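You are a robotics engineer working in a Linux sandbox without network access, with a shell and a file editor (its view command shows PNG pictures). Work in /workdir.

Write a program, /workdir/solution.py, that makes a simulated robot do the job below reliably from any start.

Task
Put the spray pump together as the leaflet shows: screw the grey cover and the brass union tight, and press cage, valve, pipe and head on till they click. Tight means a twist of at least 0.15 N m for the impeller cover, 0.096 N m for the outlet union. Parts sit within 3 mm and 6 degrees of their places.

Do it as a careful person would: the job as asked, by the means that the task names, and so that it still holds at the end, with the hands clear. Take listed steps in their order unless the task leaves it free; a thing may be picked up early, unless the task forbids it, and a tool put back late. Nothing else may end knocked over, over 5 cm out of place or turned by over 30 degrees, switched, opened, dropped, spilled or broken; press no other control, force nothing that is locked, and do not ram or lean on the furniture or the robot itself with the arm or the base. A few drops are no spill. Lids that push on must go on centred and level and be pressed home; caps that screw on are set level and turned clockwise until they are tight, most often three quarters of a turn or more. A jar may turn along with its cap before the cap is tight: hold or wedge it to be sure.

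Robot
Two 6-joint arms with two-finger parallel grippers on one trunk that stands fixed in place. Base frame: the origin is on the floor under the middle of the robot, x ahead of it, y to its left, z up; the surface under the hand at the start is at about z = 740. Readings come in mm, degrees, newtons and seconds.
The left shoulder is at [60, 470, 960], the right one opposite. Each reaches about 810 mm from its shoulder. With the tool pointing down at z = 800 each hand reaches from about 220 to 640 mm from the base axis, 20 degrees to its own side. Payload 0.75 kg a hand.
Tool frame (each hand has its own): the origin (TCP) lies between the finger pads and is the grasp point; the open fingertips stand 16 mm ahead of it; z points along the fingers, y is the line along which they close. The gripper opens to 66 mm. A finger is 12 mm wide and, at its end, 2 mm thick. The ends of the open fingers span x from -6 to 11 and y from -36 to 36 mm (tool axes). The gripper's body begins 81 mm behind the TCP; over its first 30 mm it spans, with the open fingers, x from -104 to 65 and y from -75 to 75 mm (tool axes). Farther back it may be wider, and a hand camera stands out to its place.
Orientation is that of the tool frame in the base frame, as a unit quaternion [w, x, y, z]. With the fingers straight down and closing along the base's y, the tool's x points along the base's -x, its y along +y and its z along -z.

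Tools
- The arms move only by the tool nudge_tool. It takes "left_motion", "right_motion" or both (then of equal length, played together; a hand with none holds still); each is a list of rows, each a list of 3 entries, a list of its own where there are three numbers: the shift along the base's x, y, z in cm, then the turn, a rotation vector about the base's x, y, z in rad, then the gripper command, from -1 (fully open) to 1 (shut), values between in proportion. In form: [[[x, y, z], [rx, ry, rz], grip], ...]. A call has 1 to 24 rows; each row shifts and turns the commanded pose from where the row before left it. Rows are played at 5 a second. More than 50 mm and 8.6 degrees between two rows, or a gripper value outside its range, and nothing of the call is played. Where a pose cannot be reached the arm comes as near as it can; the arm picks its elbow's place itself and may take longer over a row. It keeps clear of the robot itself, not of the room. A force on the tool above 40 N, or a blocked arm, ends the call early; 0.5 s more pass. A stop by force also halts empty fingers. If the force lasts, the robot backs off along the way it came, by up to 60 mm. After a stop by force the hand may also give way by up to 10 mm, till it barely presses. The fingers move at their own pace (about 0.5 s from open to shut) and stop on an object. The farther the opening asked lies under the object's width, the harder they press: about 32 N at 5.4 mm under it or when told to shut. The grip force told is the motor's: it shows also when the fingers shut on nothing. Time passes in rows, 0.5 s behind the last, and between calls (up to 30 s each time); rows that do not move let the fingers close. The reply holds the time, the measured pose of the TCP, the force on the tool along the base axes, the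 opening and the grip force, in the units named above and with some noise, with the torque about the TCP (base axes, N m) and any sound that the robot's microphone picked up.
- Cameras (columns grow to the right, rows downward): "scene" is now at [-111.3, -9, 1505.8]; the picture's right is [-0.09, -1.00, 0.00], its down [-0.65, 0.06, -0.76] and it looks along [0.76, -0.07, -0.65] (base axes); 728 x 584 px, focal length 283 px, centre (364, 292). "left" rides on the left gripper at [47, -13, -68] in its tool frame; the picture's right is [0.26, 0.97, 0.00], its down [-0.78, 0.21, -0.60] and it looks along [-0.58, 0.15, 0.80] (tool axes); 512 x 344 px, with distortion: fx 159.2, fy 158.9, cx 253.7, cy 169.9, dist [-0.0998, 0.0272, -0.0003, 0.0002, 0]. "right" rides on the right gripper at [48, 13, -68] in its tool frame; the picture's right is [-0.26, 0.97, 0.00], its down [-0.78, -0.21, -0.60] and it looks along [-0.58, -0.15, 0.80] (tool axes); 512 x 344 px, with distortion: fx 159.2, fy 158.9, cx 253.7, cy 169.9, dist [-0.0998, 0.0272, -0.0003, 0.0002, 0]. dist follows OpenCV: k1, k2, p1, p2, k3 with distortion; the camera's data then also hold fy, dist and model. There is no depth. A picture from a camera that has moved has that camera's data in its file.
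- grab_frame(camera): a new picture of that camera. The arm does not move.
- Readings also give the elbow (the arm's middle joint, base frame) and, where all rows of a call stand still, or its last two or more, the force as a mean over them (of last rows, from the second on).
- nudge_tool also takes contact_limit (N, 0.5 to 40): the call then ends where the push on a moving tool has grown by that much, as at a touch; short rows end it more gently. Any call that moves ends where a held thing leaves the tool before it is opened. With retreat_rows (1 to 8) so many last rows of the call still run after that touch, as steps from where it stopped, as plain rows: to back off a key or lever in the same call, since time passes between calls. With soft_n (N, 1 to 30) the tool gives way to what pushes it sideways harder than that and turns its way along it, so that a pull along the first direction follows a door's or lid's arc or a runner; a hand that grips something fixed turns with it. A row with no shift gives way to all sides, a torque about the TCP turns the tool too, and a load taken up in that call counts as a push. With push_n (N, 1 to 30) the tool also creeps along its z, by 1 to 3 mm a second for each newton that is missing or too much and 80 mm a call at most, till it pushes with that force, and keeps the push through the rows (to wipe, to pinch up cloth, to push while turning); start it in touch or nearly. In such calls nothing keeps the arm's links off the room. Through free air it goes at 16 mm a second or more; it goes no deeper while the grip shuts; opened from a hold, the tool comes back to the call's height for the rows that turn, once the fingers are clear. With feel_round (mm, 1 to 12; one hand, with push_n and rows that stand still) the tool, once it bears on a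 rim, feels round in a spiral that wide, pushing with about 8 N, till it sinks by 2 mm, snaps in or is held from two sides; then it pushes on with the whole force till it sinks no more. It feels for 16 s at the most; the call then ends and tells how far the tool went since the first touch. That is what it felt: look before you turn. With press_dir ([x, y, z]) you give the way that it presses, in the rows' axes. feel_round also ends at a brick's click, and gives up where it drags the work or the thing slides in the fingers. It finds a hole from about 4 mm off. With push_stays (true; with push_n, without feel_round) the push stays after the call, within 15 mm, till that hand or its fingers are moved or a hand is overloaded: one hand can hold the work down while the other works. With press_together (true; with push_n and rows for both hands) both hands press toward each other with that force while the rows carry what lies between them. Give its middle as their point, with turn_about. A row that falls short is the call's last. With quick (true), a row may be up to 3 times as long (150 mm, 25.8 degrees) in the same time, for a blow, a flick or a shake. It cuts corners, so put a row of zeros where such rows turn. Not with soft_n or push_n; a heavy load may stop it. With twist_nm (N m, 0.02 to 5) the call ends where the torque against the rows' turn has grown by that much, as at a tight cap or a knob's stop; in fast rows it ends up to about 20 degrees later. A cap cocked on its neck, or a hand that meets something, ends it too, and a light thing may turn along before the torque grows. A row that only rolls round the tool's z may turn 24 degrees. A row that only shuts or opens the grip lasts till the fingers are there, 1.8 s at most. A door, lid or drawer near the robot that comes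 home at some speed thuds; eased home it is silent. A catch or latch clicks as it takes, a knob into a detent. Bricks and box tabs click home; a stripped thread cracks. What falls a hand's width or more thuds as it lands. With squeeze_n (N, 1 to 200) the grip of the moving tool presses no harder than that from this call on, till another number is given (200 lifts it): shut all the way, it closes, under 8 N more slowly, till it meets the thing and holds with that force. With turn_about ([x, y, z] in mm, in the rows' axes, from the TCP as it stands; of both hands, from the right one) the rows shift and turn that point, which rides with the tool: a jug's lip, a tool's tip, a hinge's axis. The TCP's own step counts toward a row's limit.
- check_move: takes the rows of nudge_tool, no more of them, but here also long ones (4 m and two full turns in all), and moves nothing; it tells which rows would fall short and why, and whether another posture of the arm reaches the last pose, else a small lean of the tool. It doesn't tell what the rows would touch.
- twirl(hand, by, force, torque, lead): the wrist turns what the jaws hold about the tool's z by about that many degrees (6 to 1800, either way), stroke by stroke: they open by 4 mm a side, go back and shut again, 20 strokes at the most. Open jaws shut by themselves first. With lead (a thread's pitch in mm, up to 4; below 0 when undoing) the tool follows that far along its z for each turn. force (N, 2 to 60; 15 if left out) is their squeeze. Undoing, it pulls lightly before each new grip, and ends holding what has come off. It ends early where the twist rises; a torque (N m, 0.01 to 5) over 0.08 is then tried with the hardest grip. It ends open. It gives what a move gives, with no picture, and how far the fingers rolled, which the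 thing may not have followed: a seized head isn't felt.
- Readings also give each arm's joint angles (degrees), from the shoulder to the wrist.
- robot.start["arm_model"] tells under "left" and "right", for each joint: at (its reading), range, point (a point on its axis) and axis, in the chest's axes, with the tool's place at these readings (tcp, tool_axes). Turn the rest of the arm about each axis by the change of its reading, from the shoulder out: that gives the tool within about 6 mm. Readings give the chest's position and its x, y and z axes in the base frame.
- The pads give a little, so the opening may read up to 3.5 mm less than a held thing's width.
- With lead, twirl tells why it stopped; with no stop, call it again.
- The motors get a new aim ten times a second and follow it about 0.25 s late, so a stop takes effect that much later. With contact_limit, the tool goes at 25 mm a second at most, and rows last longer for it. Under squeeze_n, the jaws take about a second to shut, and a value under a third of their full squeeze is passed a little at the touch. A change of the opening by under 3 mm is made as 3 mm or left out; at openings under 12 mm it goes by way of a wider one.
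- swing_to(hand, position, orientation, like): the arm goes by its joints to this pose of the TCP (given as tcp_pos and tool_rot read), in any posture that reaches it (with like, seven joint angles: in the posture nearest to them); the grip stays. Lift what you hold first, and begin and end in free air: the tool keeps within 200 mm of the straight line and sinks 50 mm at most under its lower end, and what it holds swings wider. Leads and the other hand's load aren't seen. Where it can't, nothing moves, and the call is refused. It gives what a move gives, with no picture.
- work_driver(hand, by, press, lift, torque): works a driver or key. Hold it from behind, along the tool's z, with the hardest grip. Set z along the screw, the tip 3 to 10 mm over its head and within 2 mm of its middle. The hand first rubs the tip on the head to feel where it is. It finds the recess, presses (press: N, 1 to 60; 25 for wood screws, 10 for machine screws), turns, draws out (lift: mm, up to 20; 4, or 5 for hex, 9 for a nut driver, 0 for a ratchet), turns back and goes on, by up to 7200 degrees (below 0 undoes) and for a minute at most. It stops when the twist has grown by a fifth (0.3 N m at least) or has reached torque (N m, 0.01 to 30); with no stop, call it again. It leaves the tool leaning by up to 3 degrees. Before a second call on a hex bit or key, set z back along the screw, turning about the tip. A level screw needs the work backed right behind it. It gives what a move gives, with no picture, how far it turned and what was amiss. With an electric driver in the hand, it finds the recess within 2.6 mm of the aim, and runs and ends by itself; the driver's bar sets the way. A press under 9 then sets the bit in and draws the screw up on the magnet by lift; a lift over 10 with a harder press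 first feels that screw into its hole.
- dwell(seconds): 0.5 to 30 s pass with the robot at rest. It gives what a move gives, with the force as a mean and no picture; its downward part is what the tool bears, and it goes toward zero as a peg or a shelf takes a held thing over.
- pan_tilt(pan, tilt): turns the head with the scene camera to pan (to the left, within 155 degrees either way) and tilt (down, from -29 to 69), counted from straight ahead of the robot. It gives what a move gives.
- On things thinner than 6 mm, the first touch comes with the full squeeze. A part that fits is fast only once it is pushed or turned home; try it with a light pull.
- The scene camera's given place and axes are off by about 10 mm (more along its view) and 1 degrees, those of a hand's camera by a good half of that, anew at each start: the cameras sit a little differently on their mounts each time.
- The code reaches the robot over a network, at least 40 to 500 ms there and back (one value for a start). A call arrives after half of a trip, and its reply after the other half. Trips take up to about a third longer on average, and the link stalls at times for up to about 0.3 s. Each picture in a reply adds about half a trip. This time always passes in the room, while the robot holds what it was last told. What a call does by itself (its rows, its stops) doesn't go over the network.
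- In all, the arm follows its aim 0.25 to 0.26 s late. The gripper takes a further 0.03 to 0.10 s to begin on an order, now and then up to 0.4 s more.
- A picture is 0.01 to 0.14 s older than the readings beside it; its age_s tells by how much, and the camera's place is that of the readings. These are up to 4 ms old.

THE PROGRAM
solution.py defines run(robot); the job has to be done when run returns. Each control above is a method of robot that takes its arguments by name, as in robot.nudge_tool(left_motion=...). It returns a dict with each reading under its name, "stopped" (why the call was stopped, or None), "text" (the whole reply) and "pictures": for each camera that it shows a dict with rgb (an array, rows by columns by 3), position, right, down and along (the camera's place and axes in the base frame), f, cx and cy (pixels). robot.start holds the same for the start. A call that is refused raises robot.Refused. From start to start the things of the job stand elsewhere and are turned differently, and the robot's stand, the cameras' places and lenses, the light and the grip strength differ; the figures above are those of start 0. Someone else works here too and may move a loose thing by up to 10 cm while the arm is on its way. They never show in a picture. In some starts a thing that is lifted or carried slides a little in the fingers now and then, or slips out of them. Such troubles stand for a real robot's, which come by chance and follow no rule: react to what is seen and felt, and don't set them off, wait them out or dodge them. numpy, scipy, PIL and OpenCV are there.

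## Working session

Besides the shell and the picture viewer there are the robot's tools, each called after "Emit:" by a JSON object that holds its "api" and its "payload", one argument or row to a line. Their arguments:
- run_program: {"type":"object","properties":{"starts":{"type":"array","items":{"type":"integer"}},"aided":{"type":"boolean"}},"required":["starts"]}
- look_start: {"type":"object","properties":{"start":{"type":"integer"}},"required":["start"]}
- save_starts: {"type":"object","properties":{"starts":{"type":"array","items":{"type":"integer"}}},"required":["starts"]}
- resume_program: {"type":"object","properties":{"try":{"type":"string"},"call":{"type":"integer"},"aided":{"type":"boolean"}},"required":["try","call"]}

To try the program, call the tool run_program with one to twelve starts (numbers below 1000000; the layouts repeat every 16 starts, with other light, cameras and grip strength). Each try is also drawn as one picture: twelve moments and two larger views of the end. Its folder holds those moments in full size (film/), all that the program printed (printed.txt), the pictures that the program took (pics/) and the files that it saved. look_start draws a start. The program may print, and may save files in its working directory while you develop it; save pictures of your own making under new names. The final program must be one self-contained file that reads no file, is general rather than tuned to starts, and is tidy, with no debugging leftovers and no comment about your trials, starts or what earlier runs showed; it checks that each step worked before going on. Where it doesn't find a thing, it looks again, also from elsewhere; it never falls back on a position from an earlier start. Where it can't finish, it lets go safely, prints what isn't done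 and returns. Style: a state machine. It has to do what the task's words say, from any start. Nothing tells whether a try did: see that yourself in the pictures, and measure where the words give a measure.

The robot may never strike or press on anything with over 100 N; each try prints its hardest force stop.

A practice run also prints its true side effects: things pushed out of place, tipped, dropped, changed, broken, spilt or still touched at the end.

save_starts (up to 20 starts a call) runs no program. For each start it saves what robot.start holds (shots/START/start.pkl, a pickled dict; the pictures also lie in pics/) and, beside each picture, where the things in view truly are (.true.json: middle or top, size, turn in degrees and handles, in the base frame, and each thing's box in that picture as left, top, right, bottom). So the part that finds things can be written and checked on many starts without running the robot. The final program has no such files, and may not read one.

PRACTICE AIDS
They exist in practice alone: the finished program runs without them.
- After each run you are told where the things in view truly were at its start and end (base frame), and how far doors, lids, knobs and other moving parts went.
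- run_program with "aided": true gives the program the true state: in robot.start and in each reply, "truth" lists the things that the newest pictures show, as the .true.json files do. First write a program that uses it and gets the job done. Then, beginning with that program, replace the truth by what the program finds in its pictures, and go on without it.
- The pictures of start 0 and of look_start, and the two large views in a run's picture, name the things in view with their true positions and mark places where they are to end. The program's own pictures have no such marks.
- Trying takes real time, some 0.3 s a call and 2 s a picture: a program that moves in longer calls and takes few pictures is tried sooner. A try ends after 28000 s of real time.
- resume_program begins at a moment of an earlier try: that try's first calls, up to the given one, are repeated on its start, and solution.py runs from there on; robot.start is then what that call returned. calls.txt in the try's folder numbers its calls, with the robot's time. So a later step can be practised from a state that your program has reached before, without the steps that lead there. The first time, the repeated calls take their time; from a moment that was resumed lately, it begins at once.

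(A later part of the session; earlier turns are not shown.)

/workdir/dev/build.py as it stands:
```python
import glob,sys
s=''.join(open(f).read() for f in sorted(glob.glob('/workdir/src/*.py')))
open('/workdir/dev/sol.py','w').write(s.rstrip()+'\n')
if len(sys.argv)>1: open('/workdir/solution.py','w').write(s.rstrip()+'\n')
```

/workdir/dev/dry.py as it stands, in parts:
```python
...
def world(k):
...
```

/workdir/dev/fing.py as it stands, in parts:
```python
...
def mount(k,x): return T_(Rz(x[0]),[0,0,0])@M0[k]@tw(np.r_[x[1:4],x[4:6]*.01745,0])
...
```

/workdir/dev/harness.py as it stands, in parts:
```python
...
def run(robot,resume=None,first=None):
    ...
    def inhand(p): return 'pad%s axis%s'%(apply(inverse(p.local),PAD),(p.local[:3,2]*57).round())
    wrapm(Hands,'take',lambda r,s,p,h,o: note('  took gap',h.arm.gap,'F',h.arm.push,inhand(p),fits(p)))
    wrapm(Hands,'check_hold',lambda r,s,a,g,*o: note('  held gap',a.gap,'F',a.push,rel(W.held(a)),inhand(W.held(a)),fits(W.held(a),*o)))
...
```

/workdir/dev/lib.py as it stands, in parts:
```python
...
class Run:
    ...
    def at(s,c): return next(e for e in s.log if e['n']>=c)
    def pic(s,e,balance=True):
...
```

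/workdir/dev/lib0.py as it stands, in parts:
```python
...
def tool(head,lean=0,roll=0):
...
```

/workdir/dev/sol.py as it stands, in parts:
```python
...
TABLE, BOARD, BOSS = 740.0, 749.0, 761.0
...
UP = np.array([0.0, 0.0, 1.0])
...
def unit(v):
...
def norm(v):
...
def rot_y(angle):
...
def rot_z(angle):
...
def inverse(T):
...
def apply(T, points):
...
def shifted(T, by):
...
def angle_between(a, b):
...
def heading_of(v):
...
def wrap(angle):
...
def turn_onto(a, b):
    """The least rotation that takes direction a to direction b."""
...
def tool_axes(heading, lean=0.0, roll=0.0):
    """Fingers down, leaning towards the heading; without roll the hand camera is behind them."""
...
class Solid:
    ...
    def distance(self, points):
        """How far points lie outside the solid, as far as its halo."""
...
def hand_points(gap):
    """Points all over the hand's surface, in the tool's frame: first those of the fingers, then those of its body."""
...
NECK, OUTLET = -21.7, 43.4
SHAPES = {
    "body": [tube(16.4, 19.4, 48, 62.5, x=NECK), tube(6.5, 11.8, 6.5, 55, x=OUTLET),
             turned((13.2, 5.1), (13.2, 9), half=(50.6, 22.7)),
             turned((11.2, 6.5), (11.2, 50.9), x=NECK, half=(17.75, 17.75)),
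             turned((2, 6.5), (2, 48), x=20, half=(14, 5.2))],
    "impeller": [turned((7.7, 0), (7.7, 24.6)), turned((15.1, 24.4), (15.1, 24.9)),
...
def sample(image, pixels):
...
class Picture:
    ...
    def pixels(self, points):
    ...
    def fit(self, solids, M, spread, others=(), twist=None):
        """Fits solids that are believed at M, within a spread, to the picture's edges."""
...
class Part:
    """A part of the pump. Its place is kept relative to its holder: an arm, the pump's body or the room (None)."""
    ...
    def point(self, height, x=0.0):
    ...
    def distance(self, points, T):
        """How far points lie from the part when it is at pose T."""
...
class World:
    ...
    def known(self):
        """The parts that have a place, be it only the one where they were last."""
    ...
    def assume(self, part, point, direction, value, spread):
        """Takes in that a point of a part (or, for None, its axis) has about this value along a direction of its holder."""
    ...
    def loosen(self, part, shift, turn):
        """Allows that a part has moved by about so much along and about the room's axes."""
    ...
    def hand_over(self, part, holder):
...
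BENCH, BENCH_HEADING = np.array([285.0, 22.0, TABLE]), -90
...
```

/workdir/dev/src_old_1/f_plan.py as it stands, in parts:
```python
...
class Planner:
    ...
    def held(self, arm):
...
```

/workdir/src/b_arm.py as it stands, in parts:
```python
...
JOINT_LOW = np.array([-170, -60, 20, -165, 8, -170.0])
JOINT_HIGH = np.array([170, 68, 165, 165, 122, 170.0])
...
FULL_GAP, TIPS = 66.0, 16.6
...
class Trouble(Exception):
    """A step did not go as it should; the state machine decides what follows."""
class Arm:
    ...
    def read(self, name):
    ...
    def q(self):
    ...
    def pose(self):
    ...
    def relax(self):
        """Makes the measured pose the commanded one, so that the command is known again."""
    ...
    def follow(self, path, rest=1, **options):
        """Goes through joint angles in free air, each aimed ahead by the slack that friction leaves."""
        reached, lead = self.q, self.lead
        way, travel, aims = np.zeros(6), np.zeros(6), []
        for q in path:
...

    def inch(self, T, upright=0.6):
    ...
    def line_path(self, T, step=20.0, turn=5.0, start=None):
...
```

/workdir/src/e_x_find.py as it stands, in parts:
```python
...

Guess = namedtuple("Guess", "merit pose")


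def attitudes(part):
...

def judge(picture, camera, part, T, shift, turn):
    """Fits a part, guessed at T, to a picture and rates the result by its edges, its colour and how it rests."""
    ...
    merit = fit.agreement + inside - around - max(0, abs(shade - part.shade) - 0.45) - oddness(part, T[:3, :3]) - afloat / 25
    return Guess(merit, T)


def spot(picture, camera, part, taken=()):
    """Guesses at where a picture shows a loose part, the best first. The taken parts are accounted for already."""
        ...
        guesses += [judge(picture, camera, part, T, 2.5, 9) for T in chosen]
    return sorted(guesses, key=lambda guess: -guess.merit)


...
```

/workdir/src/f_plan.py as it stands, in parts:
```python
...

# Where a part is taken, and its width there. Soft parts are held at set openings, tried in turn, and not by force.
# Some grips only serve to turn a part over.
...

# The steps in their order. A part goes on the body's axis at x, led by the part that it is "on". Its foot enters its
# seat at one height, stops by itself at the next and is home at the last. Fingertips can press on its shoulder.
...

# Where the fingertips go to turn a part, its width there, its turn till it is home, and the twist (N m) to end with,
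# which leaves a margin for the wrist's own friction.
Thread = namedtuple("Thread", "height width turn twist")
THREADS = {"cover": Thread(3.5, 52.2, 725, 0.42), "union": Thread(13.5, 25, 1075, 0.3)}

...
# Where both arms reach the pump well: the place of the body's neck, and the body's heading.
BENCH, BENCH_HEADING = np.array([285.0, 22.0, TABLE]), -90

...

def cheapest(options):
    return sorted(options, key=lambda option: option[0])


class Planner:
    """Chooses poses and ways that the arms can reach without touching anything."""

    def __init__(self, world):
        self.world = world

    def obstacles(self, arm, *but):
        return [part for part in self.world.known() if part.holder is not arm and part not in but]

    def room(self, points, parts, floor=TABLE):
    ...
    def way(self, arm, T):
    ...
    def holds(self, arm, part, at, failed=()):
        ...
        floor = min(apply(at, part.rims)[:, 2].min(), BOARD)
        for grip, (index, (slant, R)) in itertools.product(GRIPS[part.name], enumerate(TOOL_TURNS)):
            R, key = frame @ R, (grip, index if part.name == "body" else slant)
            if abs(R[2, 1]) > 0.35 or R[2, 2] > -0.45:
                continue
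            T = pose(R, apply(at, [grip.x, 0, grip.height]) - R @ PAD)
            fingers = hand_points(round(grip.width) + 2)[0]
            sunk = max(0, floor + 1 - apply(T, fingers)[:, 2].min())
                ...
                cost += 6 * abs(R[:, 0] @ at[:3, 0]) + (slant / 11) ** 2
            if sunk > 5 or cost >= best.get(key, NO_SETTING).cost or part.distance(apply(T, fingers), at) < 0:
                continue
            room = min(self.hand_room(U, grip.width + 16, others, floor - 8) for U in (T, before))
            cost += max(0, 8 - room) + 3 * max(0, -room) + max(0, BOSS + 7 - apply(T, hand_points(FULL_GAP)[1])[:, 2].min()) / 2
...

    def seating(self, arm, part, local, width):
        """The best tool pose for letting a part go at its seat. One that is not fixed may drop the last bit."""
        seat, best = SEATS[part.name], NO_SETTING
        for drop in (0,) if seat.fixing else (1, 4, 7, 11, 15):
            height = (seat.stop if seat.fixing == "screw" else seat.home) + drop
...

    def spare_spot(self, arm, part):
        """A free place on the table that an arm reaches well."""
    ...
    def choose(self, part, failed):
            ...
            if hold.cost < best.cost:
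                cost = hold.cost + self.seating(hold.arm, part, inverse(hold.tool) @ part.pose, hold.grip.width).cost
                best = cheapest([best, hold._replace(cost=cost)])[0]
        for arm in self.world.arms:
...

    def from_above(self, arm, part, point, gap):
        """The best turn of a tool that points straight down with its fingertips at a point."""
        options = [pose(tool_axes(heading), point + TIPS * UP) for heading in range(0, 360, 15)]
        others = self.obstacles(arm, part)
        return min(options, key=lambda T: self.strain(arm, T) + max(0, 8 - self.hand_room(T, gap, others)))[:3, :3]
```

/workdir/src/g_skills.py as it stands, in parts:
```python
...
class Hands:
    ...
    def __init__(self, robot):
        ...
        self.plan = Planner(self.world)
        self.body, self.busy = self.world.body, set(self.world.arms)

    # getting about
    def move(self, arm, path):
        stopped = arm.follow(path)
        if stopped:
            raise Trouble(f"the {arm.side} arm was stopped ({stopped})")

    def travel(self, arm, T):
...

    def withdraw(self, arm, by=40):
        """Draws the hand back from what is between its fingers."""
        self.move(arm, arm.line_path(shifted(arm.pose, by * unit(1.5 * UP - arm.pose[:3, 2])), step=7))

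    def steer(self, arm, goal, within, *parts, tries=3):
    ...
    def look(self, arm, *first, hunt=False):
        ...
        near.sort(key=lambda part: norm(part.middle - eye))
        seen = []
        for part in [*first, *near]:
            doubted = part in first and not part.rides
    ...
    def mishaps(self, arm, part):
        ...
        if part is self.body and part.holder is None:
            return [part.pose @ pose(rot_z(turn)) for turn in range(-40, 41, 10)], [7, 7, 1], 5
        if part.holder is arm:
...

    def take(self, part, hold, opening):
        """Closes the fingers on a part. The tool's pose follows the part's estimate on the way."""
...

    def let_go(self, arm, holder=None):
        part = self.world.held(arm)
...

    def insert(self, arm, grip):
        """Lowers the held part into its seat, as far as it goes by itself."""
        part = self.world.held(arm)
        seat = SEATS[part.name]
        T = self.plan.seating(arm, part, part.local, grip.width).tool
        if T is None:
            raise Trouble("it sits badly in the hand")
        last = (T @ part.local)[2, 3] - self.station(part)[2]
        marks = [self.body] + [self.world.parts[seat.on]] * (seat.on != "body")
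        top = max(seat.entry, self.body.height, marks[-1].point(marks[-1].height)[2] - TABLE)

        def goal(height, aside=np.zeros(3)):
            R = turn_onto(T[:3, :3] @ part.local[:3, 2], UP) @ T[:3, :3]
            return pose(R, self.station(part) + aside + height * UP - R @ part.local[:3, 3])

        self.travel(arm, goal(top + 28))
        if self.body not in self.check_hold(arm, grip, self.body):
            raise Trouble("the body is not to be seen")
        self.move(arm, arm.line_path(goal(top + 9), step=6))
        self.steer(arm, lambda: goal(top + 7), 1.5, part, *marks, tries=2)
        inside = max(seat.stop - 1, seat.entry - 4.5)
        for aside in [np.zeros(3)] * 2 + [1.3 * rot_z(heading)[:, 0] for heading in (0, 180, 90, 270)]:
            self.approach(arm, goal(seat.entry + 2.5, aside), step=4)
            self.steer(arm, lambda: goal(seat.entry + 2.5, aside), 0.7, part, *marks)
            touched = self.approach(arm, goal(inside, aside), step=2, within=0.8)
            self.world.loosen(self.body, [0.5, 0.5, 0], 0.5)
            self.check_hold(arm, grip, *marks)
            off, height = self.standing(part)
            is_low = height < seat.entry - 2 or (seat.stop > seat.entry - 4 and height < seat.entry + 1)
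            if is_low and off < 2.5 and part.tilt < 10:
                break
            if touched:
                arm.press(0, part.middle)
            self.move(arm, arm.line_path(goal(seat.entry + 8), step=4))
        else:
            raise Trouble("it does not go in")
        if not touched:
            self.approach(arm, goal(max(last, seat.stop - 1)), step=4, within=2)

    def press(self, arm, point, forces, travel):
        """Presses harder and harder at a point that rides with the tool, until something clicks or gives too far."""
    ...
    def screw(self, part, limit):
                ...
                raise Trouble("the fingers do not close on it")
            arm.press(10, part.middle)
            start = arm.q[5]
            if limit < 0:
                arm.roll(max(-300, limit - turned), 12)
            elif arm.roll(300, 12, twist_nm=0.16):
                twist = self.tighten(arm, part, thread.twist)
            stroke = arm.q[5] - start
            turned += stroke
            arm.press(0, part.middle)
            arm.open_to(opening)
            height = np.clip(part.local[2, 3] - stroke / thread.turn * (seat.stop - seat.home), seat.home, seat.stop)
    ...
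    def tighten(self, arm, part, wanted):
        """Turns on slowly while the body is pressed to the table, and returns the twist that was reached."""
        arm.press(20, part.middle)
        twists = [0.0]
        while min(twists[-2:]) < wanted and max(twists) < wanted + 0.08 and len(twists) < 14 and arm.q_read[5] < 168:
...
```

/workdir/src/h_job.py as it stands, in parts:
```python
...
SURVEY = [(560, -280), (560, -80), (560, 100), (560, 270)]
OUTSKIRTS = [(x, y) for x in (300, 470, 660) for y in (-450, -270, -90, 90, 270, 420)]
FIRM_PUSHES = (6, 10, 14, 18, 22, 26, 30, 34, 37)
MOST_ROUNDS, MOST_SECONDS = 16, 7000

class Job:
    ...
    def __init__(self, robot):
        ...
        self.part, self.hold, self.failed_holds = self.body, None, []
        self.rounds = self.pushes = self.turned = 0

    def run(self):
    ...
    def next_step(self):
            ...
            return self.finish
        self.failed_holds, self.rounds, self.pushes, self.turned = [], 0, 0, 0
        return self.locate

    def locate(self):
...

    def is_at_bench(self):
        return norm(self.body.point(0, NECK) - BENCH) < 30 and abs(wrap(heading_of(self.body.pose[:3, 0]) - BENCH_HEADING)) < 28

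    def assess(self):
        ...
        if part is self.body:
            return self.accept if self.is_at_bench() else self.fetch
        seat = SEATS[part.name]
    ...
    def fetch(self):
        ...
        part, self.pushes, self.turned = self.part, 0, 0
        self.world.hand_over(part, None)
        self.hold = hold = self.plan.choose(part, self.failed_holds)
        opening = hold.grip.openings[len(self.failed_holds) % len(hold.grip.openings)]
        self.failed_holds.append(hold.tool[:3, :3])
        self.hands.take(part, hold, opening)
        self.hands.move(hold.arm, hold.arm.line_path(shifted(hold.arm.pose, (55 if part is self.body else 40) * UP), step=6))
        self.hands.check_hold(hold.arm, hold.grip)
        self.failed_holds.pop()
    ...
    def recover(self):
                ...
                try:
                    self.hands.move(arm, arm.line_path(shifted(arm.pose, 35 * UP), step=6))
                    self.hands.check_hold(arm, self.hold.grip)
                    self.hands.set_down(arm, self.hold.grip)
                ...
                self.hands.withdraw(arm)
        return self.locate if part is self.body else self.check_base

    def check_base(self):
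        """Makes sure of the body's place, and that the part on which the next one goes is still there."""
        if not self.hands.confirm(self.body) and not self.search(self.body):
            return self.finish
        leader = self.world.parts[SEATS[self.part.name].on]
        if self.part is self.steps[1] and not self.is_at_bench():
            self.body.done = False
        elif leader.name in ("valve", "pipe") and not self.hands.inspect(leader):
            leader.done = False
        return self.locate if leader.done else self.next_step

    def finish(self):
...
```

View /workdir/pics/m.png

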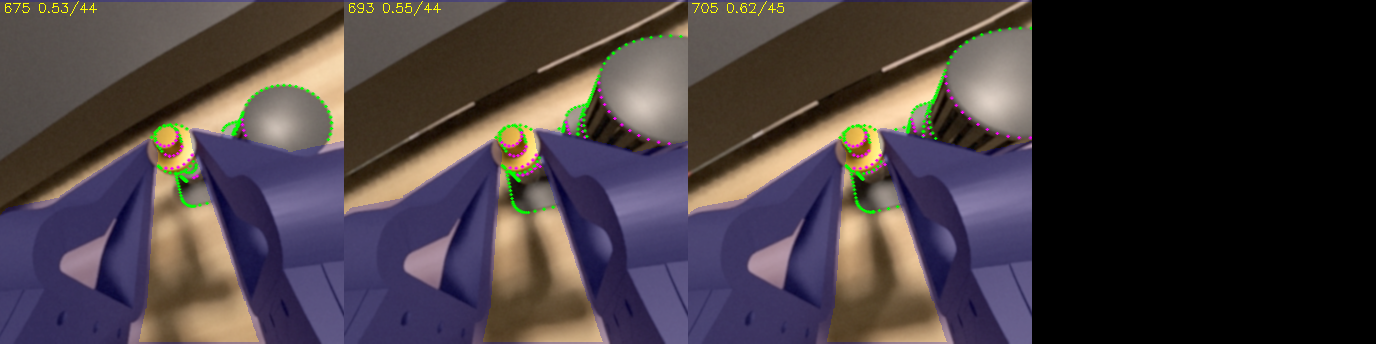

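```bash
cd /workdir; cp -r src src_047; python3 - <<'E'
import re
def sub(f,a,b,n=1):
    s=open('src/'+f).read(); assert s.count(a)>=1,(f,a); assert n==0 or s.count(a)==n,(f,a,s.count(a)); open('src/'+f,'w').write(s.replace(a,b))
# ---- arm
sub('b_arm.py','''        reached, lead = self.q, self.lead
        way, travel''','''        if np.abs(self.lead).max() > 3:
            self.relax()
        reached, lead = self.q, self.lead
        way, travel''')
# ---- plan
s=open('src/f_plan.py').read()
a=s.index('# Where a part is taken'); b=s.index('# The steps in their order')
s=s[:a]+'''# Where a part is taken, and its width there. A soft ring stays round if it is taken by its wall, at that radius.
# Some grips only serve to turn a part over. The body is taken by its neck, or by the cover once that is on.
Grip = namedtuple("Grip", "height width x wall seats", defaults=[0.0, 0.0, True])
GRIPS = {"body": [Grip(60.5, 38.4, x=NECK), Grip(63.5, 52.2, x=NECK)],
         "impeller": [Grip(43, 8.4), Grip(10, 15.4, seats=False)],
         "seal": [Grip(4.8, 5.6, wall=22.6)],
         "cover": [Grip(28, 17.4)],
         "blue ring": [Grip(12.5, 13.5, wall=14.2), Grip(7, 41.4, seats=False)],
         "white ring": [Grip(11.2, 13.5, wall=14.5), Grip(6, 42, seats=False)],
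         "cage": [Grip(22, 49.6)],
         "union": [Grip(16, 25)],
         "valve": [Grip(20, 21.2)],
         "pipe": [Grip(44, 17)],
         "head": [Grip(25.5, 37.8), Grip(8, 15.6, seats=False)]}

'''+s[b:]
open('src/f_plan.py','w').write(s)
sub('f_plan.py','''# Where the fingertips go to turn a part, its width there, its turn till it is home, and the twist (N m) to end with,
# which leaves a margin for the wrist's own friction.
Thread = namedtuple("Thread", "height width turn twist")
THREADS = {"cover": Thread(3.5, 52.2, 725, 0.42), "union": Thread(13.5, 25, 1075, 0.3)}''','''# Where the fingertips go to turn a part, its width there, its turn till it is home, the push (N) that keeps the body
# from turning along, and the twist (N m) to end with, which leaves a margin for the wrist's own friction.
Thread = namedtuple("Thread", "height width turn push twist")
THREADS = {"cover": Thread(3.5, 52.2, 725, 15, 0.42), "union": Thread(13.5, 25, 1075, 10, 0.3)}''')
sub('f_plan.py','np.array([285.0, 22.0, TABLE]), -90','np.array([305.0, 22.0, TABLE]), -85')
sub('f_plan.py','''def cheapest(options):
    return sorted(options, key=lambda option: option[0])
''','''def cheapest(options):
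    return sorted(options, key=lambda option: option[0])


def grip_point(arm, grip):
    """Where the axis of a held part passes the pads, in the tool's frame. A ring lies to the camera's side."""
    return PAD + [0, arm.sign * grip.wall, 0]


def spread_for(grip):
    """The opening with which the fingers come to a grip."""
    return min(grip.width + (11 if grip.wall else 16), FULL_GAP)
''')
sub('f_plan.py','''        return [part for part in self.world.known() if part.holder is not arm and part not in but]''',
'''        carried = (arm, self.world.held(arm) or arm)
        return [part for part in self.world.known() if part.holder not in carried and part not in but]''')
sub('f_plan.py','''        for grip, (index, (slant, R)) in itertools.product(GRIPS[part.name], enumerate(TOOL_TURNS)):
            R, key = frame @ R, (grip, index if part.name == "body" else slant)
            if abs(R[2, 1]) > 0.35 or R[2, 2] > -0.45:
                continue
            T = pose(R, apply(at, [grip.x, 0, grip.height]) - R @ PAD)
            fingers = hand_points(round(grip.width) + 2)[0]''','''        grips = [GRIPS["body"][self.world.parts["cover"].done]] if part.name == "body" else GRIPS[part.name]
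        for grip, (index, (slant, R)) in itertools.product(grips, enumerate(TOOL_TURNS)):
            R, key = frame @ R, (grip, index if part.name == "body" else slant)
            if abs(R[2, 1]) > 0.35 or R[2, 2] > -0.45 or (grip.wall and abs(slant) > (40 if tilt > 40 else 10)):
                continue
            T = pose(R, apply(at, [grip.x, 0, grip.height]) - R @ grip_point(arm, grip))
            fingers = hand_points(round(grip.width) + 3)[0]''')
sub('f_plan.py','''            if sunk > 5 or cost >= best.get(key, NO_SETTING).cost or part.distance(apply(T, fingers), at) < 0:
                continue
            room = min(self.hand_room(U, grip.width + 16, others, floor - 8) for U in (T, before))''','''            cost += bool(grip.wall) * abs(slant) / 2
            if sunk > 5 or cost >= best.get(key, NO_SETTING).cost or part.distance(apply(T, fingers), at) < 0:
                continue
            room = min(self.hand_room(U, spread_for(grip), others, floor - 8) for U in (T, before))''')
sub('f_plan.py','''    def seating(self, arm, part, local, width):
        """The best tool pose for letting a part go at its seat. One that is not fixed may drop the last bit."""
        seat, best = SEATS[part.name], NO_SETTING
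        for drop''','''    def seating(self, arm, part, local, grip):
        """The best tool pose for letting a part go at its seat. One that is not fixed may drop the last bit."""
        seat, best, width = SEATS[part.name], NO_SETTING, grip.width
        if grip.wall:
            return self.setting(arm, part, local, width, pose(p=self.world.body.point(seat.entry + 6, seat.x)))
        for drop''')
sub('f_plan.py','inverse(hold.tool) @ part.pose, hold.grip.width).cost\n                best = cheapest([best, hold._replace(cost=cost)])','inverse(hold.tool) @ part.pose, hold.grip).cost\n                best = cheapest([best, hold._replace(cost=cost)])')
sub('f_plan.py','''    def from_above(self, arm, part, point, gap):
        """The best turn of a tool that points straight down with its fingertips at a point."""
        options = [pose(tool_axes(heading), point + TIPS * UP) for heading in range(0, 360, 15)]
        others = self.obstacles(arm, part)
        return min(options, key=lambda T: self.strain(arm, T) + max(0, 8 - self.hand_room(T, gap, others)))[:3, :3]''',
'''    def from_above(self, arm, part, point, gap):
        """The best turn of a tool that points straight down at a point, with one finger on a tilted part's high side."""
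        options = [pose(tool_axes(heading), point + TIPS * UP) for heading in range(0, 360, 15)]
        others = self.obstacles(arm, part)
        return min(options, key=lambda T: self.strain(arm, T) + max(0, 8 - self.hand_room(T, gap, others))
                   + 40 * abs(T[:3, 0] @ part.axis))[:3, :3]''')
# ---- skills
sub('g_skills.py','''        stopped = arm.follow(path)
        if stopped:
            raise Trouble(f"the {arm.side} arm was stopped ({stopped})")
''','''        """Follows a path. It goes on after a stop for a load that only slid in the fingers."""
        for _ in range(3):
            stopped = arm.follow(path)
            if not stopped:
                return
            if "left the tool" not in stopped or arm.gap < 2:
                break
            path = path[min(np.argmin([norm(q - arm.q) for q in path]) + 1, len(path) - 1):]
            path = arm.joint_path(path[0]) + path[1:]
        raise Trouble(f"the {arm.side} arm was stopped ({stopped})")
''')
sub('g_skills.py','''    def withdraw(self, arm, by=40):
        """Draws the hand back from what is between its fingers."""
        self.move(arm, arm.line_path(shifted(arm.pose, by * unit(1.5 * UP - arm.pose[:3, 2])), step=7))
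''','''    def withdraw(self, arm, by=40, back=1.0):
        """Draws the hand up and back; where no straight way is within reach, the shoulder lifts it."""
        try:
            path = arm.line_path(shifted(arm.pose, by * unit(1.5 * UP - back * arm.pose[:3, 2])), step=6)
        except Trouble:
            path = arm.joint_path(np.clip(arm.q - [0, by / 8, 0, 0, 0, 0], JOINT_LOW, JOINT_HIGH), step=8)
        self.move(arm, path)
''')
s=open('src/g_skills.py').read()
a=s.index('    def take(self'); b=s.index('    def let_go(')
s=s[:a]+'''    def take(self, part, hold):
        """Closes the fingers on a part. The tool's pose follows the part's estimate on the way."""
        arm, grip, axis = hold.arm, hold.grip, part.axis
        offset, is_thin = hold.tool[:3, 3] - part.point(grip.height, grip.x), part.height < 4

        def goal(back=0.0):
            turn = turn_onto(axis, part.axis)
            T = pose(turn @ hold.tool[:3, :3], part.point(grip.height, grip.x) + turn @ offset)
            return shifted(T, back * unit(UP - T[:3, 2]))

        arm.opening = spread_for(grip)
        self.travel(arm, goal(45))
        seen = set(self.look(arm, part))
        self.move(arm, arm.line_path(goal(22), step=8))
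        if part not in seen | self.steer(arm, lambda: goal(22), 2.0, part, tries=2):
            raise Trouble("it is no longer where it was")
        short = 10 if grip.wall else 0
        if self.approach(arm, goal(short)) and norm(arm.pose[:3, 3] - goal(short)[:3, 3]) > 9:
            raise Trouble("something is in the fingers' way")
        self.steer(arm, lambda: goal(short), 1.3, part, tries=2)
        if short:
            self.approach(arm, goal(-4 * is_thin), step=3)
        if arm.push > 6 or is_thin:
            arm.press(4 if is_thin else 2, apply(arm.pose, PAD))
        arm.open_to(0, rows=4)
        self.world.loosen(part, [2, 2, 0.7], 4)
        self.world.hand_over(part, arm)
        self.world.assume(part, np.array([grip.x, 0, grip.height]), np.eye(3)[1], grip_point(arm, grip)[1], 1 if grip.wall else 0.5)
        self.world.assume(part, None, np.eye(3)[1], 0, 1 / part.height)
        for other in self.world.known():
            if other.holder is None:
                self.world.loosen(other, [0.7, 0.7, 0], 0.5)
        self.look(arm, part)

    def check_hold(self, arm, grip, *others):
        """Makes sure that the part is still in the hand, and sees how it sits there."""
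        part = self.world.held(arm)
        if arm.gap < max(1.5, 0.8 * grip.width - 4):
            raise Trouble("it is not in the hand")
        self.world.loosen(part, 0.7, 2)
        seen = self.look(arm, part, *others)
        if part not in seen and arm.gap > grip.width + 3:
            raise Trouble("the hand holds something else")
        return seen

'''+s[b:]
a=s.index('    def insert(self'); b=s.index('    def press(')
s=s[:a]+'''    def insert(self, arm, grip):
        """Lowers the held part into its seat, as far as it goes by itself."""
        part = self.world.held(arm)
        seat = SEATS[part.name]
        T = self.plan.seating(arm, part, part.local, grip).tool
        if T is None:
            raise Trouble("it sits badly in the hand")
        last = (T @ part.local)[2, 3] - self.station(part)[2]
        marks = [self.body] + [self.world.parts[seat.on]] * (seat.on != "body")
        top = max(seat.entry, self.body.height, marks[-1].point(marks[-1].height)[2] - TABLE)
        outward = unit(T[:3, 1] * [1, 1, 0]) * arm.sign * bool(grip.wall)
        axis = unit(UP + outward * (0.09 if grip.wall > 20 else 0.13))

        def goal(height, aside=np.zeros(3)):
            R = turn_onto(T[:3, :3] @ part.local[:3, 2], axis) @ T[:3, :3]
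            return pose(R, self.station(part) + aside + height * UP - R @ part.local[:3, 3])

        self.travel(arm, self.plan.peep(arm, goal(top + 28), self.station(part) + top * UP))
        if self.body not in self.check_hold(arm, grip, *marks):
            raise Trouble("the body is not to be seen")
        self.move(arm, arm.line_path(goal(top + 20), step=10))
        self.move(arm, arm.line_path(goal(top + 9), step=6))
        self.steer(arm, lambda: goal(top + 7), 1.5, part, *marks, tries=2)
        inside = seat.entry - 6.5 if grip.wall else max(seat.stop - 1, seat.entry - 4.5)
        for aside in [np.zeros(3)] * 2 + [1.3 * rot_z(heading)[:, 0] for heading in (0, 180, 90, 270)]:
            above = seat.entry + (4 if grip.wall else 2.5), aside + 1.3 * outward
            self.approach(arm, goal(*above), step=4)
            self.steer(arm, lambda: goal(*above), 0.7, part, *marks)
            if grip.wall:
                # The ring's far side dips behind the seat first; drawing the ring back then centres it.
                self.approach(arm, goal(seat.entry - 1.5, above[1]), step=2, within=0.8)
                arm.inch(goal(seat.entry - 2, aside - 1.5 * outward))
            touched = self.approach(arm, goal(inside, aside - 0.5 * outward), step=2, within=2 if grip.wall else 0.8)
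            self.world.loosen(self.body, [0.5, 0.5, 0], 0.5)
            self.check_hold(arm, grip, *marks)
            off, height = self.standing(part)
            is_low = height < seat.entry - 2 or (seat.stop > seat.entry - 4 and height < seat.entry + 1)
            if is_low and off < 2.5 and part.tilt < 12:
                break
            if touched:
                arm.press(0, part.middle)
            self.move(arm, arm.line_path(goal(seat.entry + 8), step=4))
        else:
            raise Trouble("it does not go in")
        if grip.wall:
            arm.press(0, apply(arm.pose, PAD))
        elif not touched:
            self.approach(arm, goal(max(last, seat.stop - 1)), step=4, within=2)

    def bear_down(self, arm, force, point):
        for _ in range(3):
            if arm.push < force - 3:
                arm.press(force, point)

'''+s[b:]
s=s.replace('''            arm.press(10, part.middle)
            start = arm.q[5]
            if limit < 0:
                arm.roll(max(-300, limit - turned), 12)
            elif arm.roll(300, 12, twist_nm=0.16):
                twist = self.tighten(arm, part, thread.twist)
''','''            start = arm.q[5]
            for _ in range(3):
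                self.bear_down(arm, thread.push, part.middle)
                if limit < 0:
                    arm.roll(np.clip(limit - turned - arm.q[5] + start, -100, 0), 8)
                elif arm.roll(100, 5, twist_nm=0.16) or arm.read("moment")[2] > 0.22:
                    twist = self.tighten(arm, part, thread.twist)
                    break
''')
s=s.replace('''        arm.press(20, part.middle)
        twists''','''        self.bear_down(arm, 20, part.middle)
        twists''')
open('src/g_skills.py','w').write(s)
sub('f_plan.py','''    def spare_spot(self''','''    def peep(self, arm, T, point):
        """A tool pose near the given one from which the held part and the fingers do not hide a point."""
        ray = unit(PAD - arm.mount[:3, 3])
        clear = T[:3, :3] @ unit(np.cross([0, 1, 0], ray))
        for lift in (0, 15, 30):
            lacking = 26 - (point - apply(T, PAD) - lift * UP) @ clear
            U = shifted(T, lift * UP - unit(clear * [1, 1, 0]) * np.clip(lacking, 0, 45))
            if self.strain(arm, U) < math.inf and self.hand_room(U, arm.gap, self.obstacles(arm)) > 10:
                return U
        return T

    def spare_spot(self''')
# ---- job
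sub('h_job.py','''        opening = hold.grip.openings[len(self.failed_holds) % len(hold.grip.openings)]
''','')
sub('h_job.py','''        self.hands.take(part, hold, opening)
        self.hands.move(hold.arm, hold.arm.line_path(shifted(hold.arm.pose, (55 if part is self.body else 40) * UP), step=6))
''','''        self.hands.take(part, hold)
        self.hands.withdraw(hold.arm, 55 if part is self.body else 40, back=0)
''')
sub('h_job.py','''                    self.hands.move(arm, arm.line_path(shifted(arm.pose, 35 * UP), step=6))
''','''                    self.hands.withdraw(arm, 35, back=0)
''')
E
sed -i 's/lambda r,s,p,h,o: note/lambda r,s,p,h: note/' dev/harness.py
sed -i "s/if not re.match(r'(left|right)\[_ \]|time|chest|head pan|truth|\\\\s\*\$',l)/if not re.match(r'(left|right)[_ ]|time|chest|head pan|truth|stops so far|\\\\s*\$',l)/" dev/harness.py; grep -n "stops so far" dev/harness.py | cut -c1-200; cat dev/dry.py
```

```text
13:            x=[l for l in r['text'].split('\n') if not re.match(r'(left|right)[_ ]|time|chest|head pan|truth|stops so far|\s*$',l)]
from lay import *
import pickle,time
class Fake:
    def __init__(s,k): s.start=pickle.load(open('/workdir/shots/%d/start.pkl'%k,'rb'))
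def world(k):
    W=World(Fake(k)); 
    for n,t in truth(k).items():
        if n in NAMES: W.put(W.parts[NAMES[n]],tpose(t),np.eye(6))
    return W
if __name__=='__main__':
  for k in eval(sys.argv[1]):
    W=world(k); P=Planner(W); out=[]; t0=time.time()
    for n in ['body',*SEATS]:
        p=W.parts[n]; s=n[:4]
        for it in range(3):
            try: h=P.choose(p,[])
            except Trouble: s+=' NOWAY'; break
            s+=' %s%d/%.0f'%(h.arm.side[0].upper(),h.slant,h.cost)
            if h.direct: break
            W.hand_over(p,None); a=h.arm; loc=inverse(h.tool)@p.pose; q0=p.local; p.holder,p.local=a,loc; land=P.laying(a,p,h.grip.width)@loc; p.holder=None
            tilt=angle_between(land[:3,2],UP); p.local=land
            if n=='body':
                off=wrap(heading_of(land[:3,0])+90); s+='>%d'%off
                if abs(off)<=20.1: break
            else:
                s+='>t%.0f,h%.0f'%(tilt,heading_of(land[:3,2]))
                rest=dict(LANDINGS[n])[round(tilt)]; R=rot_z(heading_of(land[:3,2]))@rot_y(rest); p.local=pose(R,[*land[:2,3],740-(p.rims@R[2]).min()])
        if n!='body': W.put(p,W.body.pose@pose(p=[SEATS[n].x,0,SEATS[n].home]),np.eye(6),W.body)
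        out.append(s)
    print(k,'%.0fs'%(time.time()-t0),' | '.join(out),flush=True)
```

```bash
cd /workdir; python3 - <<'E'
def sub(f,a,b,n=1):
    s=open('src/'+f).read(); assert s.count(a)>=1,(f,a); assert n==0 or s.count(a)==n,(f,a,s.count(a)); open('src/'+f,'w').write(s.replace(a,b))
sub('g_skills.py','''        self.body, self.busy = self.world.body, set(self.world.arms)
''','''        self.body, self.busy, self.last_seen = self.world.body, set(self.world.arms), []
''')
sub('g_skills.py','''        seen = []
        for part in [*first, *near]:''','''        self.last_seen = seen = []
        for part in [*first, *near]:''')
sub('g_skills.py','''            return [part.pose @ pose(rot_z(turn)) for turn in range(-40, 41, 10)], [7, 7, 1], 5''',
'''            neck = pose(p=[NECK, 0, 0])
            return [part.pose @ neck @ pose(rot_z(turn)) @ inverse(neck) for turn in range(-60, 41, 10)], [7, 7, 1], 5''')
sub('h_job.py','for x in (300, 470, 660)','for x in (250, 440, 650)')
sub('h_job.py','''        self.rounds = self.pushes = self.turned = 0
''','''        self.rounds = self.pushes = self.turned = self.body_moves = 0
''')
sub('h_job.py','''        self.failed_holds, self.rounds, self.pushes, self.turned = [], 0, 0, 0
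        return self.locate
''','''        self.failed_holds, self.rounds, self.pushes, self.turned = [], 0, 0, 0
        return self.locate if self.part is self.body else self.check_base
''')
sub('h_job.py','''    def is_at_bench(self):
        return norm(self.body.point(0, NECK) - BENCH) < 30 and abs(wrap(heading_of(self.body.pose[:3, 0]) - BENCH_HEADING)) < 28
''','''    def body_needs_moving(self):
        """Whether the body stands badly for the arms, while it can be taken without harm to what is on it."""
        parts = self.world.parts
        astray = norm(self.body.point(0, NECK) - BENCH) > 35 or abs(wrap(heading_of(self.body.pose[:3, 0]) - BENCH_HEADING)) > 32
        unsettled = any(part.holder is self.body and not part.done for part in parts.values())
        return astray and not unsettled and not parts["pipe"].done and self.body_moves < MOST_BODY_MOVES
''')
sub('h_job.py','return self.accept if self.is_at_bench() else self.fetch','return self.fetch if self.body_needs_moving() else self.accept')
sub('h_job.py','''        self.world.hand_over(part, None)
        self.hold''','''        self.body_moves += part is self.body
        self.world.hand_over(part, None)
        self.hold''')
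sub('h_job.py','MOST_ROUNDS, MOST_SECONDS = 16, 7000','MOST_ROUNDS, MOST_BODY_MOVES, MOST_SECONDS = 16, 9, 9000')
sub('h_job.py','''        return self.locate if part is self.body else self.check_base

    def check_base(self):
        """Makes sure of the body's place, and that the part on which the next one goes is still there."""
        if not self.hands.confirm(self.body) and not self.search(self.body):
            return self.finish
        leader = self.world.parts[SEATS[self.part.name].on]
        if self.part is self.steps[1] and not self.is_at_bench():
            self.body.done = False
        elif leader.name in ("valve", "pipe") and not self.hands.inspect(leader):
            leader.done = False
        return self.locate if leader.done else self.next_step
''','''        self.hands.last_seen = []
        return self.locate if part is self.body else self.check_base

    def check_base(self):
        """Makes sure of the body's place and, after trouble, that the part on which the next one goes is still there."""
        if not (self.body in self.hands.last_seen or self.hands.confirm(self.body) or self.search(self.body)):
            return self.finish
        leader = self.world.parts[SEATS[self.part.name].on]
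        self.body.done = not self.body_needs_moving()
        if self.rounds and leader.name in ("valve", "pipe") and not self.hands.inspect(leader):
            leader.done = False
        return self.locate if leader.done and self.body.done else self.next_step
''')
E
python3 dev/build.py; cat > dev/x_cage.py <<'E'
from lib import *
g=np.stack(np.meshgrid(np.arange(-23,23.1,1.5),np.arange(-23,23.1,1.5)),-1).reshape(-1,2); g=g[np.linalg.norm(g,axis=1)<23]
def rough(pic,M):
    eye=inverse(M)[:3,3]
    for h,sg in((0,-1),(30.5,1)):
        c=unit(eye-UP*h)[2]*sg
        if c>0.3:
            px=pic.pixels(apply(M,np.c_[g,np.full(len(g),h)])); ok=sample(pic.free,px)>.99
            if ok.sum()<100: return None
            l=sample(pic.light.astype(np.float32),px)[ok]; x,y=g[ok].T/23; A=np.c_[x*0+1,x,y,x*x,x*y,y*y]
            r=l-A@np.linalg.lstsq(A,l,rcond=None)[0]; return sg,c,M[2,3],r.std(),np.percentile(np.abs(r),85)
for run in sys.argv[1:]:
    R=Run(run); out=[]
    for e in R.log:
        t=[x for x in e['truth'] or [] if x['name']=='filter cage']
        if not t or 'cage' not in e['fits'] or e['fits']['cage'][4]<.8: continue
        M=e['fits']['cage'][0]
        if M[2,3]>330: continue
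        r=rough(R.pic(e),M)
        if r: out.append((t[0]['tilt']>150,r[1],r[2],r[3],r[4]))
    o=np.array(out)
    for k in(0,1):
        m=o[o[:,0]==k]
        if len(m): print(run,'open' if k else 'closed',len(m),'std',np.percentile(m[:,3],[0,50,90,100]).round(3).tolist(),'p85',np.percentile(m[:,4],[0,50,90,100]).round(3).tolist())
E
cd dev; python3 x_cage.py 047_start46 047_start36 047_start39 047_start44 & python3 dry.py "range(0,16,2)"; wait
```

```text
047_start46 closed 14 std [0.021, 0.036, 0.054, 0.069] p85 [0.024, 0.045, 0.071, 0.079]
047_start46 open 197 std [0.326, 0.507, 0.623, 0.82] p85 [0.468, 0.74, 0.911, 1.264]
047_start36 closed 81 std [0.017, 0.069, 0.118, 0.234] p85 [0.02, 0.094, 0.152, 0.318]
047_start39 closed 40 std [0.024, 0.09, 0.106, 0.157] p85 [0.03, 0.126, 0.144, 0.236]
047_start44 closed 107 std [0.02, 0.064, 0.124, 0.217] p85 [0.024, 0.092, 0.15, 0.308]
0 17s body R-20/14>5 | impe L20/9 | seal L0/0 | cove L0/0 | blue L-30/20>t0,h-145 L0/0 | whit L10/13 | cage L10/3 | unio R80/27>t90,h90 R-50/16 | valv R100/40>t90,h120 R-50/17>t12,h-120 R0/0 | pipe R20/3 | head R10/1
2 8s body R20/5>5 | impe R-40/19 | seal L0/0 | cove L0/0 | blue L-10/13 | whit L0/0 | cage L10/1 | unio R-40/15 | valv R70/21>t12,h-60 R0/0 | pipe R10/3 | head R10/1
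4 12s body R-20/14>5 | impe L10/4 | seal L0/0 | cove L0/0 | blue L-30/17>t0,h-145 L0/0 | whit L10/7 | cage L20/4 | unio R100/28>t90,h-30 R-50/16 | valv R-50/18>t12,h-120 R0/0 | pipe R20/3 | head R10/2
6 19s body R20/9>5 | impe L10/4 | seal L0/0 | cove L0/0 | blue L-30/17>t0,h-145 L0/0 | whit L-30/18>t0,h-145 L0/0 | cage L10/1 | unio R-50/28 | valv R50/17>t0,h145 R0/0 | pipe R20/3 | head R-130/40>t84,h120 R-20/5
8 16s body L40/27>5 | impe L10/4 | seal L0/0 | cove L0/0 | blue L40/21>t0,h54 L0/0 | whit L-30/18>t0,h-116 L0/0 | cage L20/3 | unio R90/27>t90,h90 R-50/16 | valv R-50/17>t12,h-120 R0/0 | pipe R20/3 | head R0/1
10 12s body R20/7>5 | impe L10/6 | seal L0/0 | cove L0/0 | blue L-30/17>t0,h166 L0/0 | whit L-10/12 | cage L10/1 | unio R90/28>t90,h90 R-50/16 | valv R50/18>t0,h82 R0/0 | pipe R20/3 | head R10/1
12 15s body R20/11>5 | impe L20/7 | seal L0/0 | cove L0/0 | blue L-30/17>t0,h-145 L0/0 | whit L-30/18>t0,h-116 L0/0 | cage L10/1 | unio R-50/17 | valv R50/17>t0,h24 R0/0 | pipe R20/3 | head R0/0
14 11s body R30/30>25 L0/1>5 | impe L20/8 | seal L0/0 | cove L0/0 | blue L40/23>t0,h-37 L0/0 | whit L10/9 | cage L20/3 | unio R-50/24 | valv R70/30>t12,h-60 R0/0 | pipe R10/2 | head R10/1
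```

```bash
cd /workdir; python3 - <<'E'
def sub(f,a,b,n=1):
    s=open('src/'+f).read(); assert s.count(a)>=1,(f,a); assert n==0 or s.count(a)==n,(f,a,s.count(a)); open('src/'+f,'w').write(s.replace(a,b))
sub('f_plan.py','(grip.wall and abs(slant) > (40 if tilt > 40 else 10))','(grip.wall and abs(slant) > 40)')
sub('f_plan.py','cost += bool(grip.wall) * abs(slant) / 2','cost += grip.wall * abs(slant) / 20 / part.height ** 0.7')
sub('e_x_find.py','''def judge(''','''def wrong_end(picture, part, M):
    """From 0 to 1, how much the cage's end that faces the camera belies its pose: only the closed end is plain."""
    for height, sign in ((0, -1), (31, 1)) if part.name == "cage" else ():
        pixels = picture.pixels(apply(M, np.c_[23 * DISC, np.full(len(DISC), height)]))
        free = sample(picture.free, pixels) > 0.99
        if sign * unit(inverse(M)[:3, 3] - height * UP)[2] > 0.3 and free.sum() > 100:
            (x, y), light = DISC[free].T, sample(picture.light, pixels)[free]
            shading = np.c_[np.ones(len(x)), x, y, x * x, x * y, y * y]
            unevenness = np.std(light - shading @ np.linalg.lstsq(shading, light, rcond=None)[0])
            return np.clip(sign * (unevenness - 0.26) / 0.08, 0, 1)
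    return 0.0


def judge(''')
sub('e_x_find.py','''    return Guess(merit, T)


def spot''','''    return Guess(merit - 0.4 * wrong_end(picture, part, fit.pose), T)


def spot''')
sub('e_x_find.py','''Guess = namedtuple("Guess", "merit pose")
''','''Guess = namedtuple("Guess", "merit pose")
DISC = np.array([spot for spot in itertools.product(np.linspace(-1, 1, 27), repeat=2) if norm(spot) < 1])
''')
sub('e_x_find.py','''    return sorted(guesses, key=lambda guess: -guess.merit)
''','''    if part.name == "cage" and guesses:
        best = max(guesses, key=lambda guess: guess.merit).pose
        guesses.append(judge(picture, camera, part, best @ pose(rot_y(180), 2 * half), 2.5, 9))
    return sorted(guesses, key=lambda guess: -guess.merit)
''')
E
python3 dev/build.py; cd dev; python3 dry.py "range(0,16,4)" | cut -c1-150 & python3 - <<'E'
from lib import *
R=Run('047_start46'); p=Part('cage',None)
for n in(479,481,514,516,548,550):
    e=R.at(n); pic=R.pic(e); G=spot(pic,e['cam'],p); t=[x for x in e['truth'] if x['name']=='filter cage'][0]
    print(n,t['tilt'],t['yaw']-90,[(round(g.merit,2),round(angle_between(g.pose[:3,2],UP)),round(heading_of(g.pose[:3,2]))) for g in G[:4]])
E
wait
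```

```text
479 15 -203.0 [(np.float64(1.27), 2, 1), (np.float64(0.89), 81, 34), (np.float64(0.89), 79, -145), (np.float64(0.88), 169, -165)]
481 15 -203.0 [(np.float64(1.56), 14, 17), (np.float64(1.55), 15, 17), (np.float64(1.16), 2, 23), (np.float64(1.06), 89, 65)]
514 90 60.0 [(np.float64(1.75), 87, 59), (np.float64(1.75), 86, 59), (np.float64(1.66), 89, -121), (np.float64(1.65), 89, -121)]
516 90 60.0 [(np.float64(1.61), 91, -121), (np.float64(1.6), 90, 58), (np.float64(1.58), 89, -120), (np.float64(1.57), 93, 58)]
548 180 -118.0 [(np.float64(1.9), 0, 62), (np.float64(1.89), 10, -143), (np.float64(1.89), 10, 64), (np.float64(1.88), 10, 41)]
550 180 -118.0 [(np.float64(1.11), 1, -60), (np.float64(0.85), 89, -176), (np.float64(0.79), 90, -177), (np.float64(0.71), 91, 94)]
0 13s body R-20/14>5 | impe L20/9 | seal L0/0 | cove L0/0 | blue L30/14 | whit L20/6 | cage L10/3 | unio R80/27>t90,h90 R-50/16 | valv R100/40>t90,h12
4 8s body R-20/14>5 | impe L10/4 | seal L0/0 | cove L0/0 | blue L20/11 | whit L10/3 | cage L20/4 | unio R100/28>t90,h-30 R-50/16 | valv R-50/18>t12,h-
8 8s body L40/27>5 | impe L10/4 | seal L0/0 | cove L0/0 | blue L30/16 | whit L20/8 | cage L20/3 | unio R90/27>t90,h90 R-50/16 | valv R-50/17>t12,h-120
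12 7s body R20/11>5 | impe L20/7 | seal L0/0 | cove L0/0 | blue L30/11 | whit L20/8 | cage L10/1 | unio R-50/17 | valv R50/17>t0,h24 R0/0 | pipe R20/3
```

```bash
cd /workdir/dev; cat > x_cage2.py <<'E'
from lib import *
import glob
p=Part('cage',None)
def un(pic,M,h):
    px=pic.pixels(apply(M,np.c_[23*DISC,np.full(len(DISC),h)])); free=sample(pic.free,px)>.99
    (x,y),l=DISC[free].T,sample(pic.light,px)[free]; A=np.c_[np.ones(len(x)),x,y,x*x,x*y,y*y]; r=l-A@np.linalg.lstsq(A,l,rcond=None)[0]
    return round(float(r.std()),3),round(float(-np.percentile(r,3)),3)
for run,ns in [('047_start46',(479,481,548,550,552))]+[(r.split('/')[-1],None) for r in sorted(glob.glob('/workdir/runs/04[67]_*'))]:
    R=Run(run)
    if ns is None:
        txt=open(R.d+'/log.txt').read(); ns=[int(n) for n in re.findall(r'\[(\d+)\]   adopt cage',txt)][:2]; ns=ns+[n-2 for n in ns]
    out=[]
    for n in ns:
        e=R.at(n); pic=R.pic(e); G=spot(pic,e['cam'],p); t=[x for x in e['truth'] if x['name']=='filter cage']
        if not G or not t or G[0].merit<1: continue
        M=inverse(e['cam'])@G[0].pose; eye=inverse(M)[:3,3]; h=31 if eye[2]>15 else 0
        out.append('%d t%d/%d d%d c%.1f %s'%(n,t[0]['tilt'],angle_between(G[0].pose[:3,2],UP),M[2,3],abs(unit(eye-h*UP)[2]),un(pic,M,h)))
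    print(run[4:],' | '.join(out),flush=True)
E
python3 x_cage2.py
```

```text
start46 479 t15/2 d167 c0.9 (0.083, 0.113) | 481 t15/14 d156 c0.6 (0.052, 0.079) | 548 t180/0 d170 c1.0 (0.21, 0.472) | 550 t180/0 d165 c0.8 (0.196, 0.341) | 552 t180/179 d119 c0.9 (0.322, 0.729)
start32 27 t0/1 d267 c0.8 (0.065, 0.124) | 449 t0/1 d169 c0.9 (0.126, 0.218) | 447 t0/0 d169 c0.8 (0.075, 0.127)
start35 27 t0/0 d245 c0.9 (0.058, 0.113) | 482 t0/1 d166 c0.9 (0.093, 0.165) | 480 t0/1 d170 c0.9 (0.073, 0.147)
start33 30 t0/1 d260 c0.8 (0.059, 0.107) | 28 t0/1 d260 c0.8 (0.059, 0.107)
start34 27 t0/1 d239 c0.9 (0.058, 0.114)
start36 27 t0/1 d273 c0.8 (0.051, 0.088) | 610 t0/1 d196 c0.7 (0.045, 0.079) | 608 t0/1 d196 c0.7 (0.045, 0.079)
start37 27 t0/1 d257 c0.9 (0.087, 0.14) | 286 t0/1 d141 c0.8 (0.054, 0.115) | 284 t0/1 d141 c0.8 (0.054, 0.115)
start38 27 t0/2 d240 c0.9 (0.054, 0.099)
start39 27 t0/1 d264 c0.8 (0.075, 0.14) | 583 t2/0 d169 c0.9 (0.101, 0.183) | 581 t2/0 d167 c0.9 (0.077, 0.138)
start40 27 t0/1 d263 c0.8 (0.044, 0.086) | 625 t0/0 d168 c0.9 (0.09, 0.158) | 623 t0/0 d167 c0.8 (0.089, 0.166)
start41 
start43 28 t0/1 d240 c0.9 (0.092, 0.162) | 26 t0/1 d240 c0.9 (0.092, 0.162)
start44 27 t0/0 d230 c0.9 (0.056, 0.114) | 673 t0/0 d167 c1.0 (0.139, 0.238) | 671 t0/0 d168 c0.9 (0.063, 0.119)
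start45 277 t16/15 d451 c0.4 (0.048, 0.09) | 18 t16/83 d197 c0.0 (0.035, 0.062) | 275 t16/0 d337 c0.5 (0.122, 0.23)
start46 27 t15/2 d275 c0.8 (0.105, 0.223) | 481 t15/14 d156 c0.6 (0.052, 0.079) | 479 t15/2 d167 c0.9 (0.083, 0.113)
```

```bash
cd /workdir; python3 - <<'E'
def sub(f,a,b,n=1):
    s=open('src/'+f).read(); assert s.count(a)>=1,(f,a); assert n==0 or s.count(a)==n,(f,a,s.count(a)); open('src/'+f,'w').write(s.replace(a,b))
sub('e_x_find.py','''            unevenness = np.std(light - shading @ np.linalg.lstsq(shading, light, rcond=None)[0])
            return np.clip(sign * (unevenness - 0.26) / 0.08, 0, 1)''','''            darkest = np.percentile(shading @ np.linalg.lstsq(shading, light, rcond=None)[0] - light, 97)
            return np.clip(0.5 + sign * (darkest - 0.3) / 0.08, 0, 1)''')
E
python3 dev/build.py
cat > dev/x_res.py <<'E'
"resume from a checkpoint named in /workdir/dev/res.txt: 'RUN CALL LASTPART' lines, chosen by start number"
import harness,os,glob,re
from viz import *
def run(robot,first=None):
    s=os.getcwd().split('start')[-1]
    r,c,last=next(l.split() for l in open('/workdir/dev/res.txt') if l.split()[0].endswith('start'+s))
    def begin(J):
        J.__dict__.setdefault('body_moves',0); J.hands.__dict__.setdefault('last_seen',[])
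        for p in J.steps: p.solids=SHAPES[p.name]
        J.steps=J.steps[:1+[p.name for p in J.steps].index(last.replace('_',' '))]
        return first(J) if first else J.next_step
    harness.run(robot,resume='/workdir/runs/%s/ck_%s.pkl'%(r,c),first=begin)
E
echo "047_start40 132 white_ring" > dev/res.txt
cat > solution.py <<'E'
import sys; sys.path.insert(0,'/workdir/dev')
import x_res
def run(robot): x_res.run(robot)
E
```

```text
(no output)
```

Emit:
{"api": "resume_program", "payload": {
  "try": "047_start40",
  "call": 132,
  "aided": true
}}

```text
start 40: the program ran to its end; ended at 994 s after 447 calls; force stops 0; side effects: none; picture: runs/049_start40/film.png
truly, at the start (base frame, mm): pump body middle [594.0, -25.0, 771.0], turned -9.0 degrees; impeller middle [486.0, 113.0, 774.0], turned 138.0 degrees; seal ring middle [515.0, 197.0, 763.0], turned -87.0 degrees; coarse filter ring middle [639.0, 136.0, 756.0], turned 51.0 degrees; fine filter ring middle [629.0, 207.0, 755.0], turned -86.0 degrees; impeller cover middle [528.0, 302.0, 769.0], turned 89.0 degrees; filter cage middle [630.0, 295.0, 765.0], turned -161.0 degrees; outlet union middle [498.0, -261.0, 762.0], turned 96.0 degrees; check valve middle [536.0, -142.0, 751.0], turned -105.0 degrees; riser pipe middle [597.0, -211.0, 783.0], turned -90.0 degrees; spray head middle [567.0, -306.0, 764.0], turned -61.0 degrees; folded yellow t-shirt middle [570.0, 777.0, 750.0], turned -91.0 degrees
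truly, at the end (base frame, mm): pump body middle [289.0, -1.0, 771.0], turned -89.0 degrees; impeller middle [289.0, 21.0, 781.0], turned 116.0 degrees; coarse filter ring middle [358.0, -68.0, 747.0], turned -180.0 degrees; fine filter ring middle [625.0, 210.0, 755.0], turned -86.0 degrees; impeller cover middle [289.0, 21.0, 815.0], turned 19.0 degrees; filter cage middle [628.0, 299.0, 765.0], turned -161.0 degrees; outlet union middle [498.0, -261.0, 762.0], turned 96.0 degrees; check valve middle [536.0, -142.0, 751.0], turned -105.0 degrees; riser pipe middle [597.0, -211.0, 783.0], turned -90.0 degrees; spray head middle [567.0, -306.0, 764.0], turned -61.0 degrees; riser board middle [559.0, -249.0, 750.0], turned -90.0 degrees; filter board middle [553.0, 201.0, 752.0], turned -87.0 degrees
cover: turned by 743 degrees to a twist of 0.49 N m
blue ring: it is not in the hand
blue ring: it is not to be seen at its seat
blue ring: it is not in the hand
blue ring: it is not in the hand
blue ring: it is not in the hand
blue ring: it is not in the hand
blue ring: it is not in the hand
blue ring: it is not in the hand
Not done: blue ring, white ring
```

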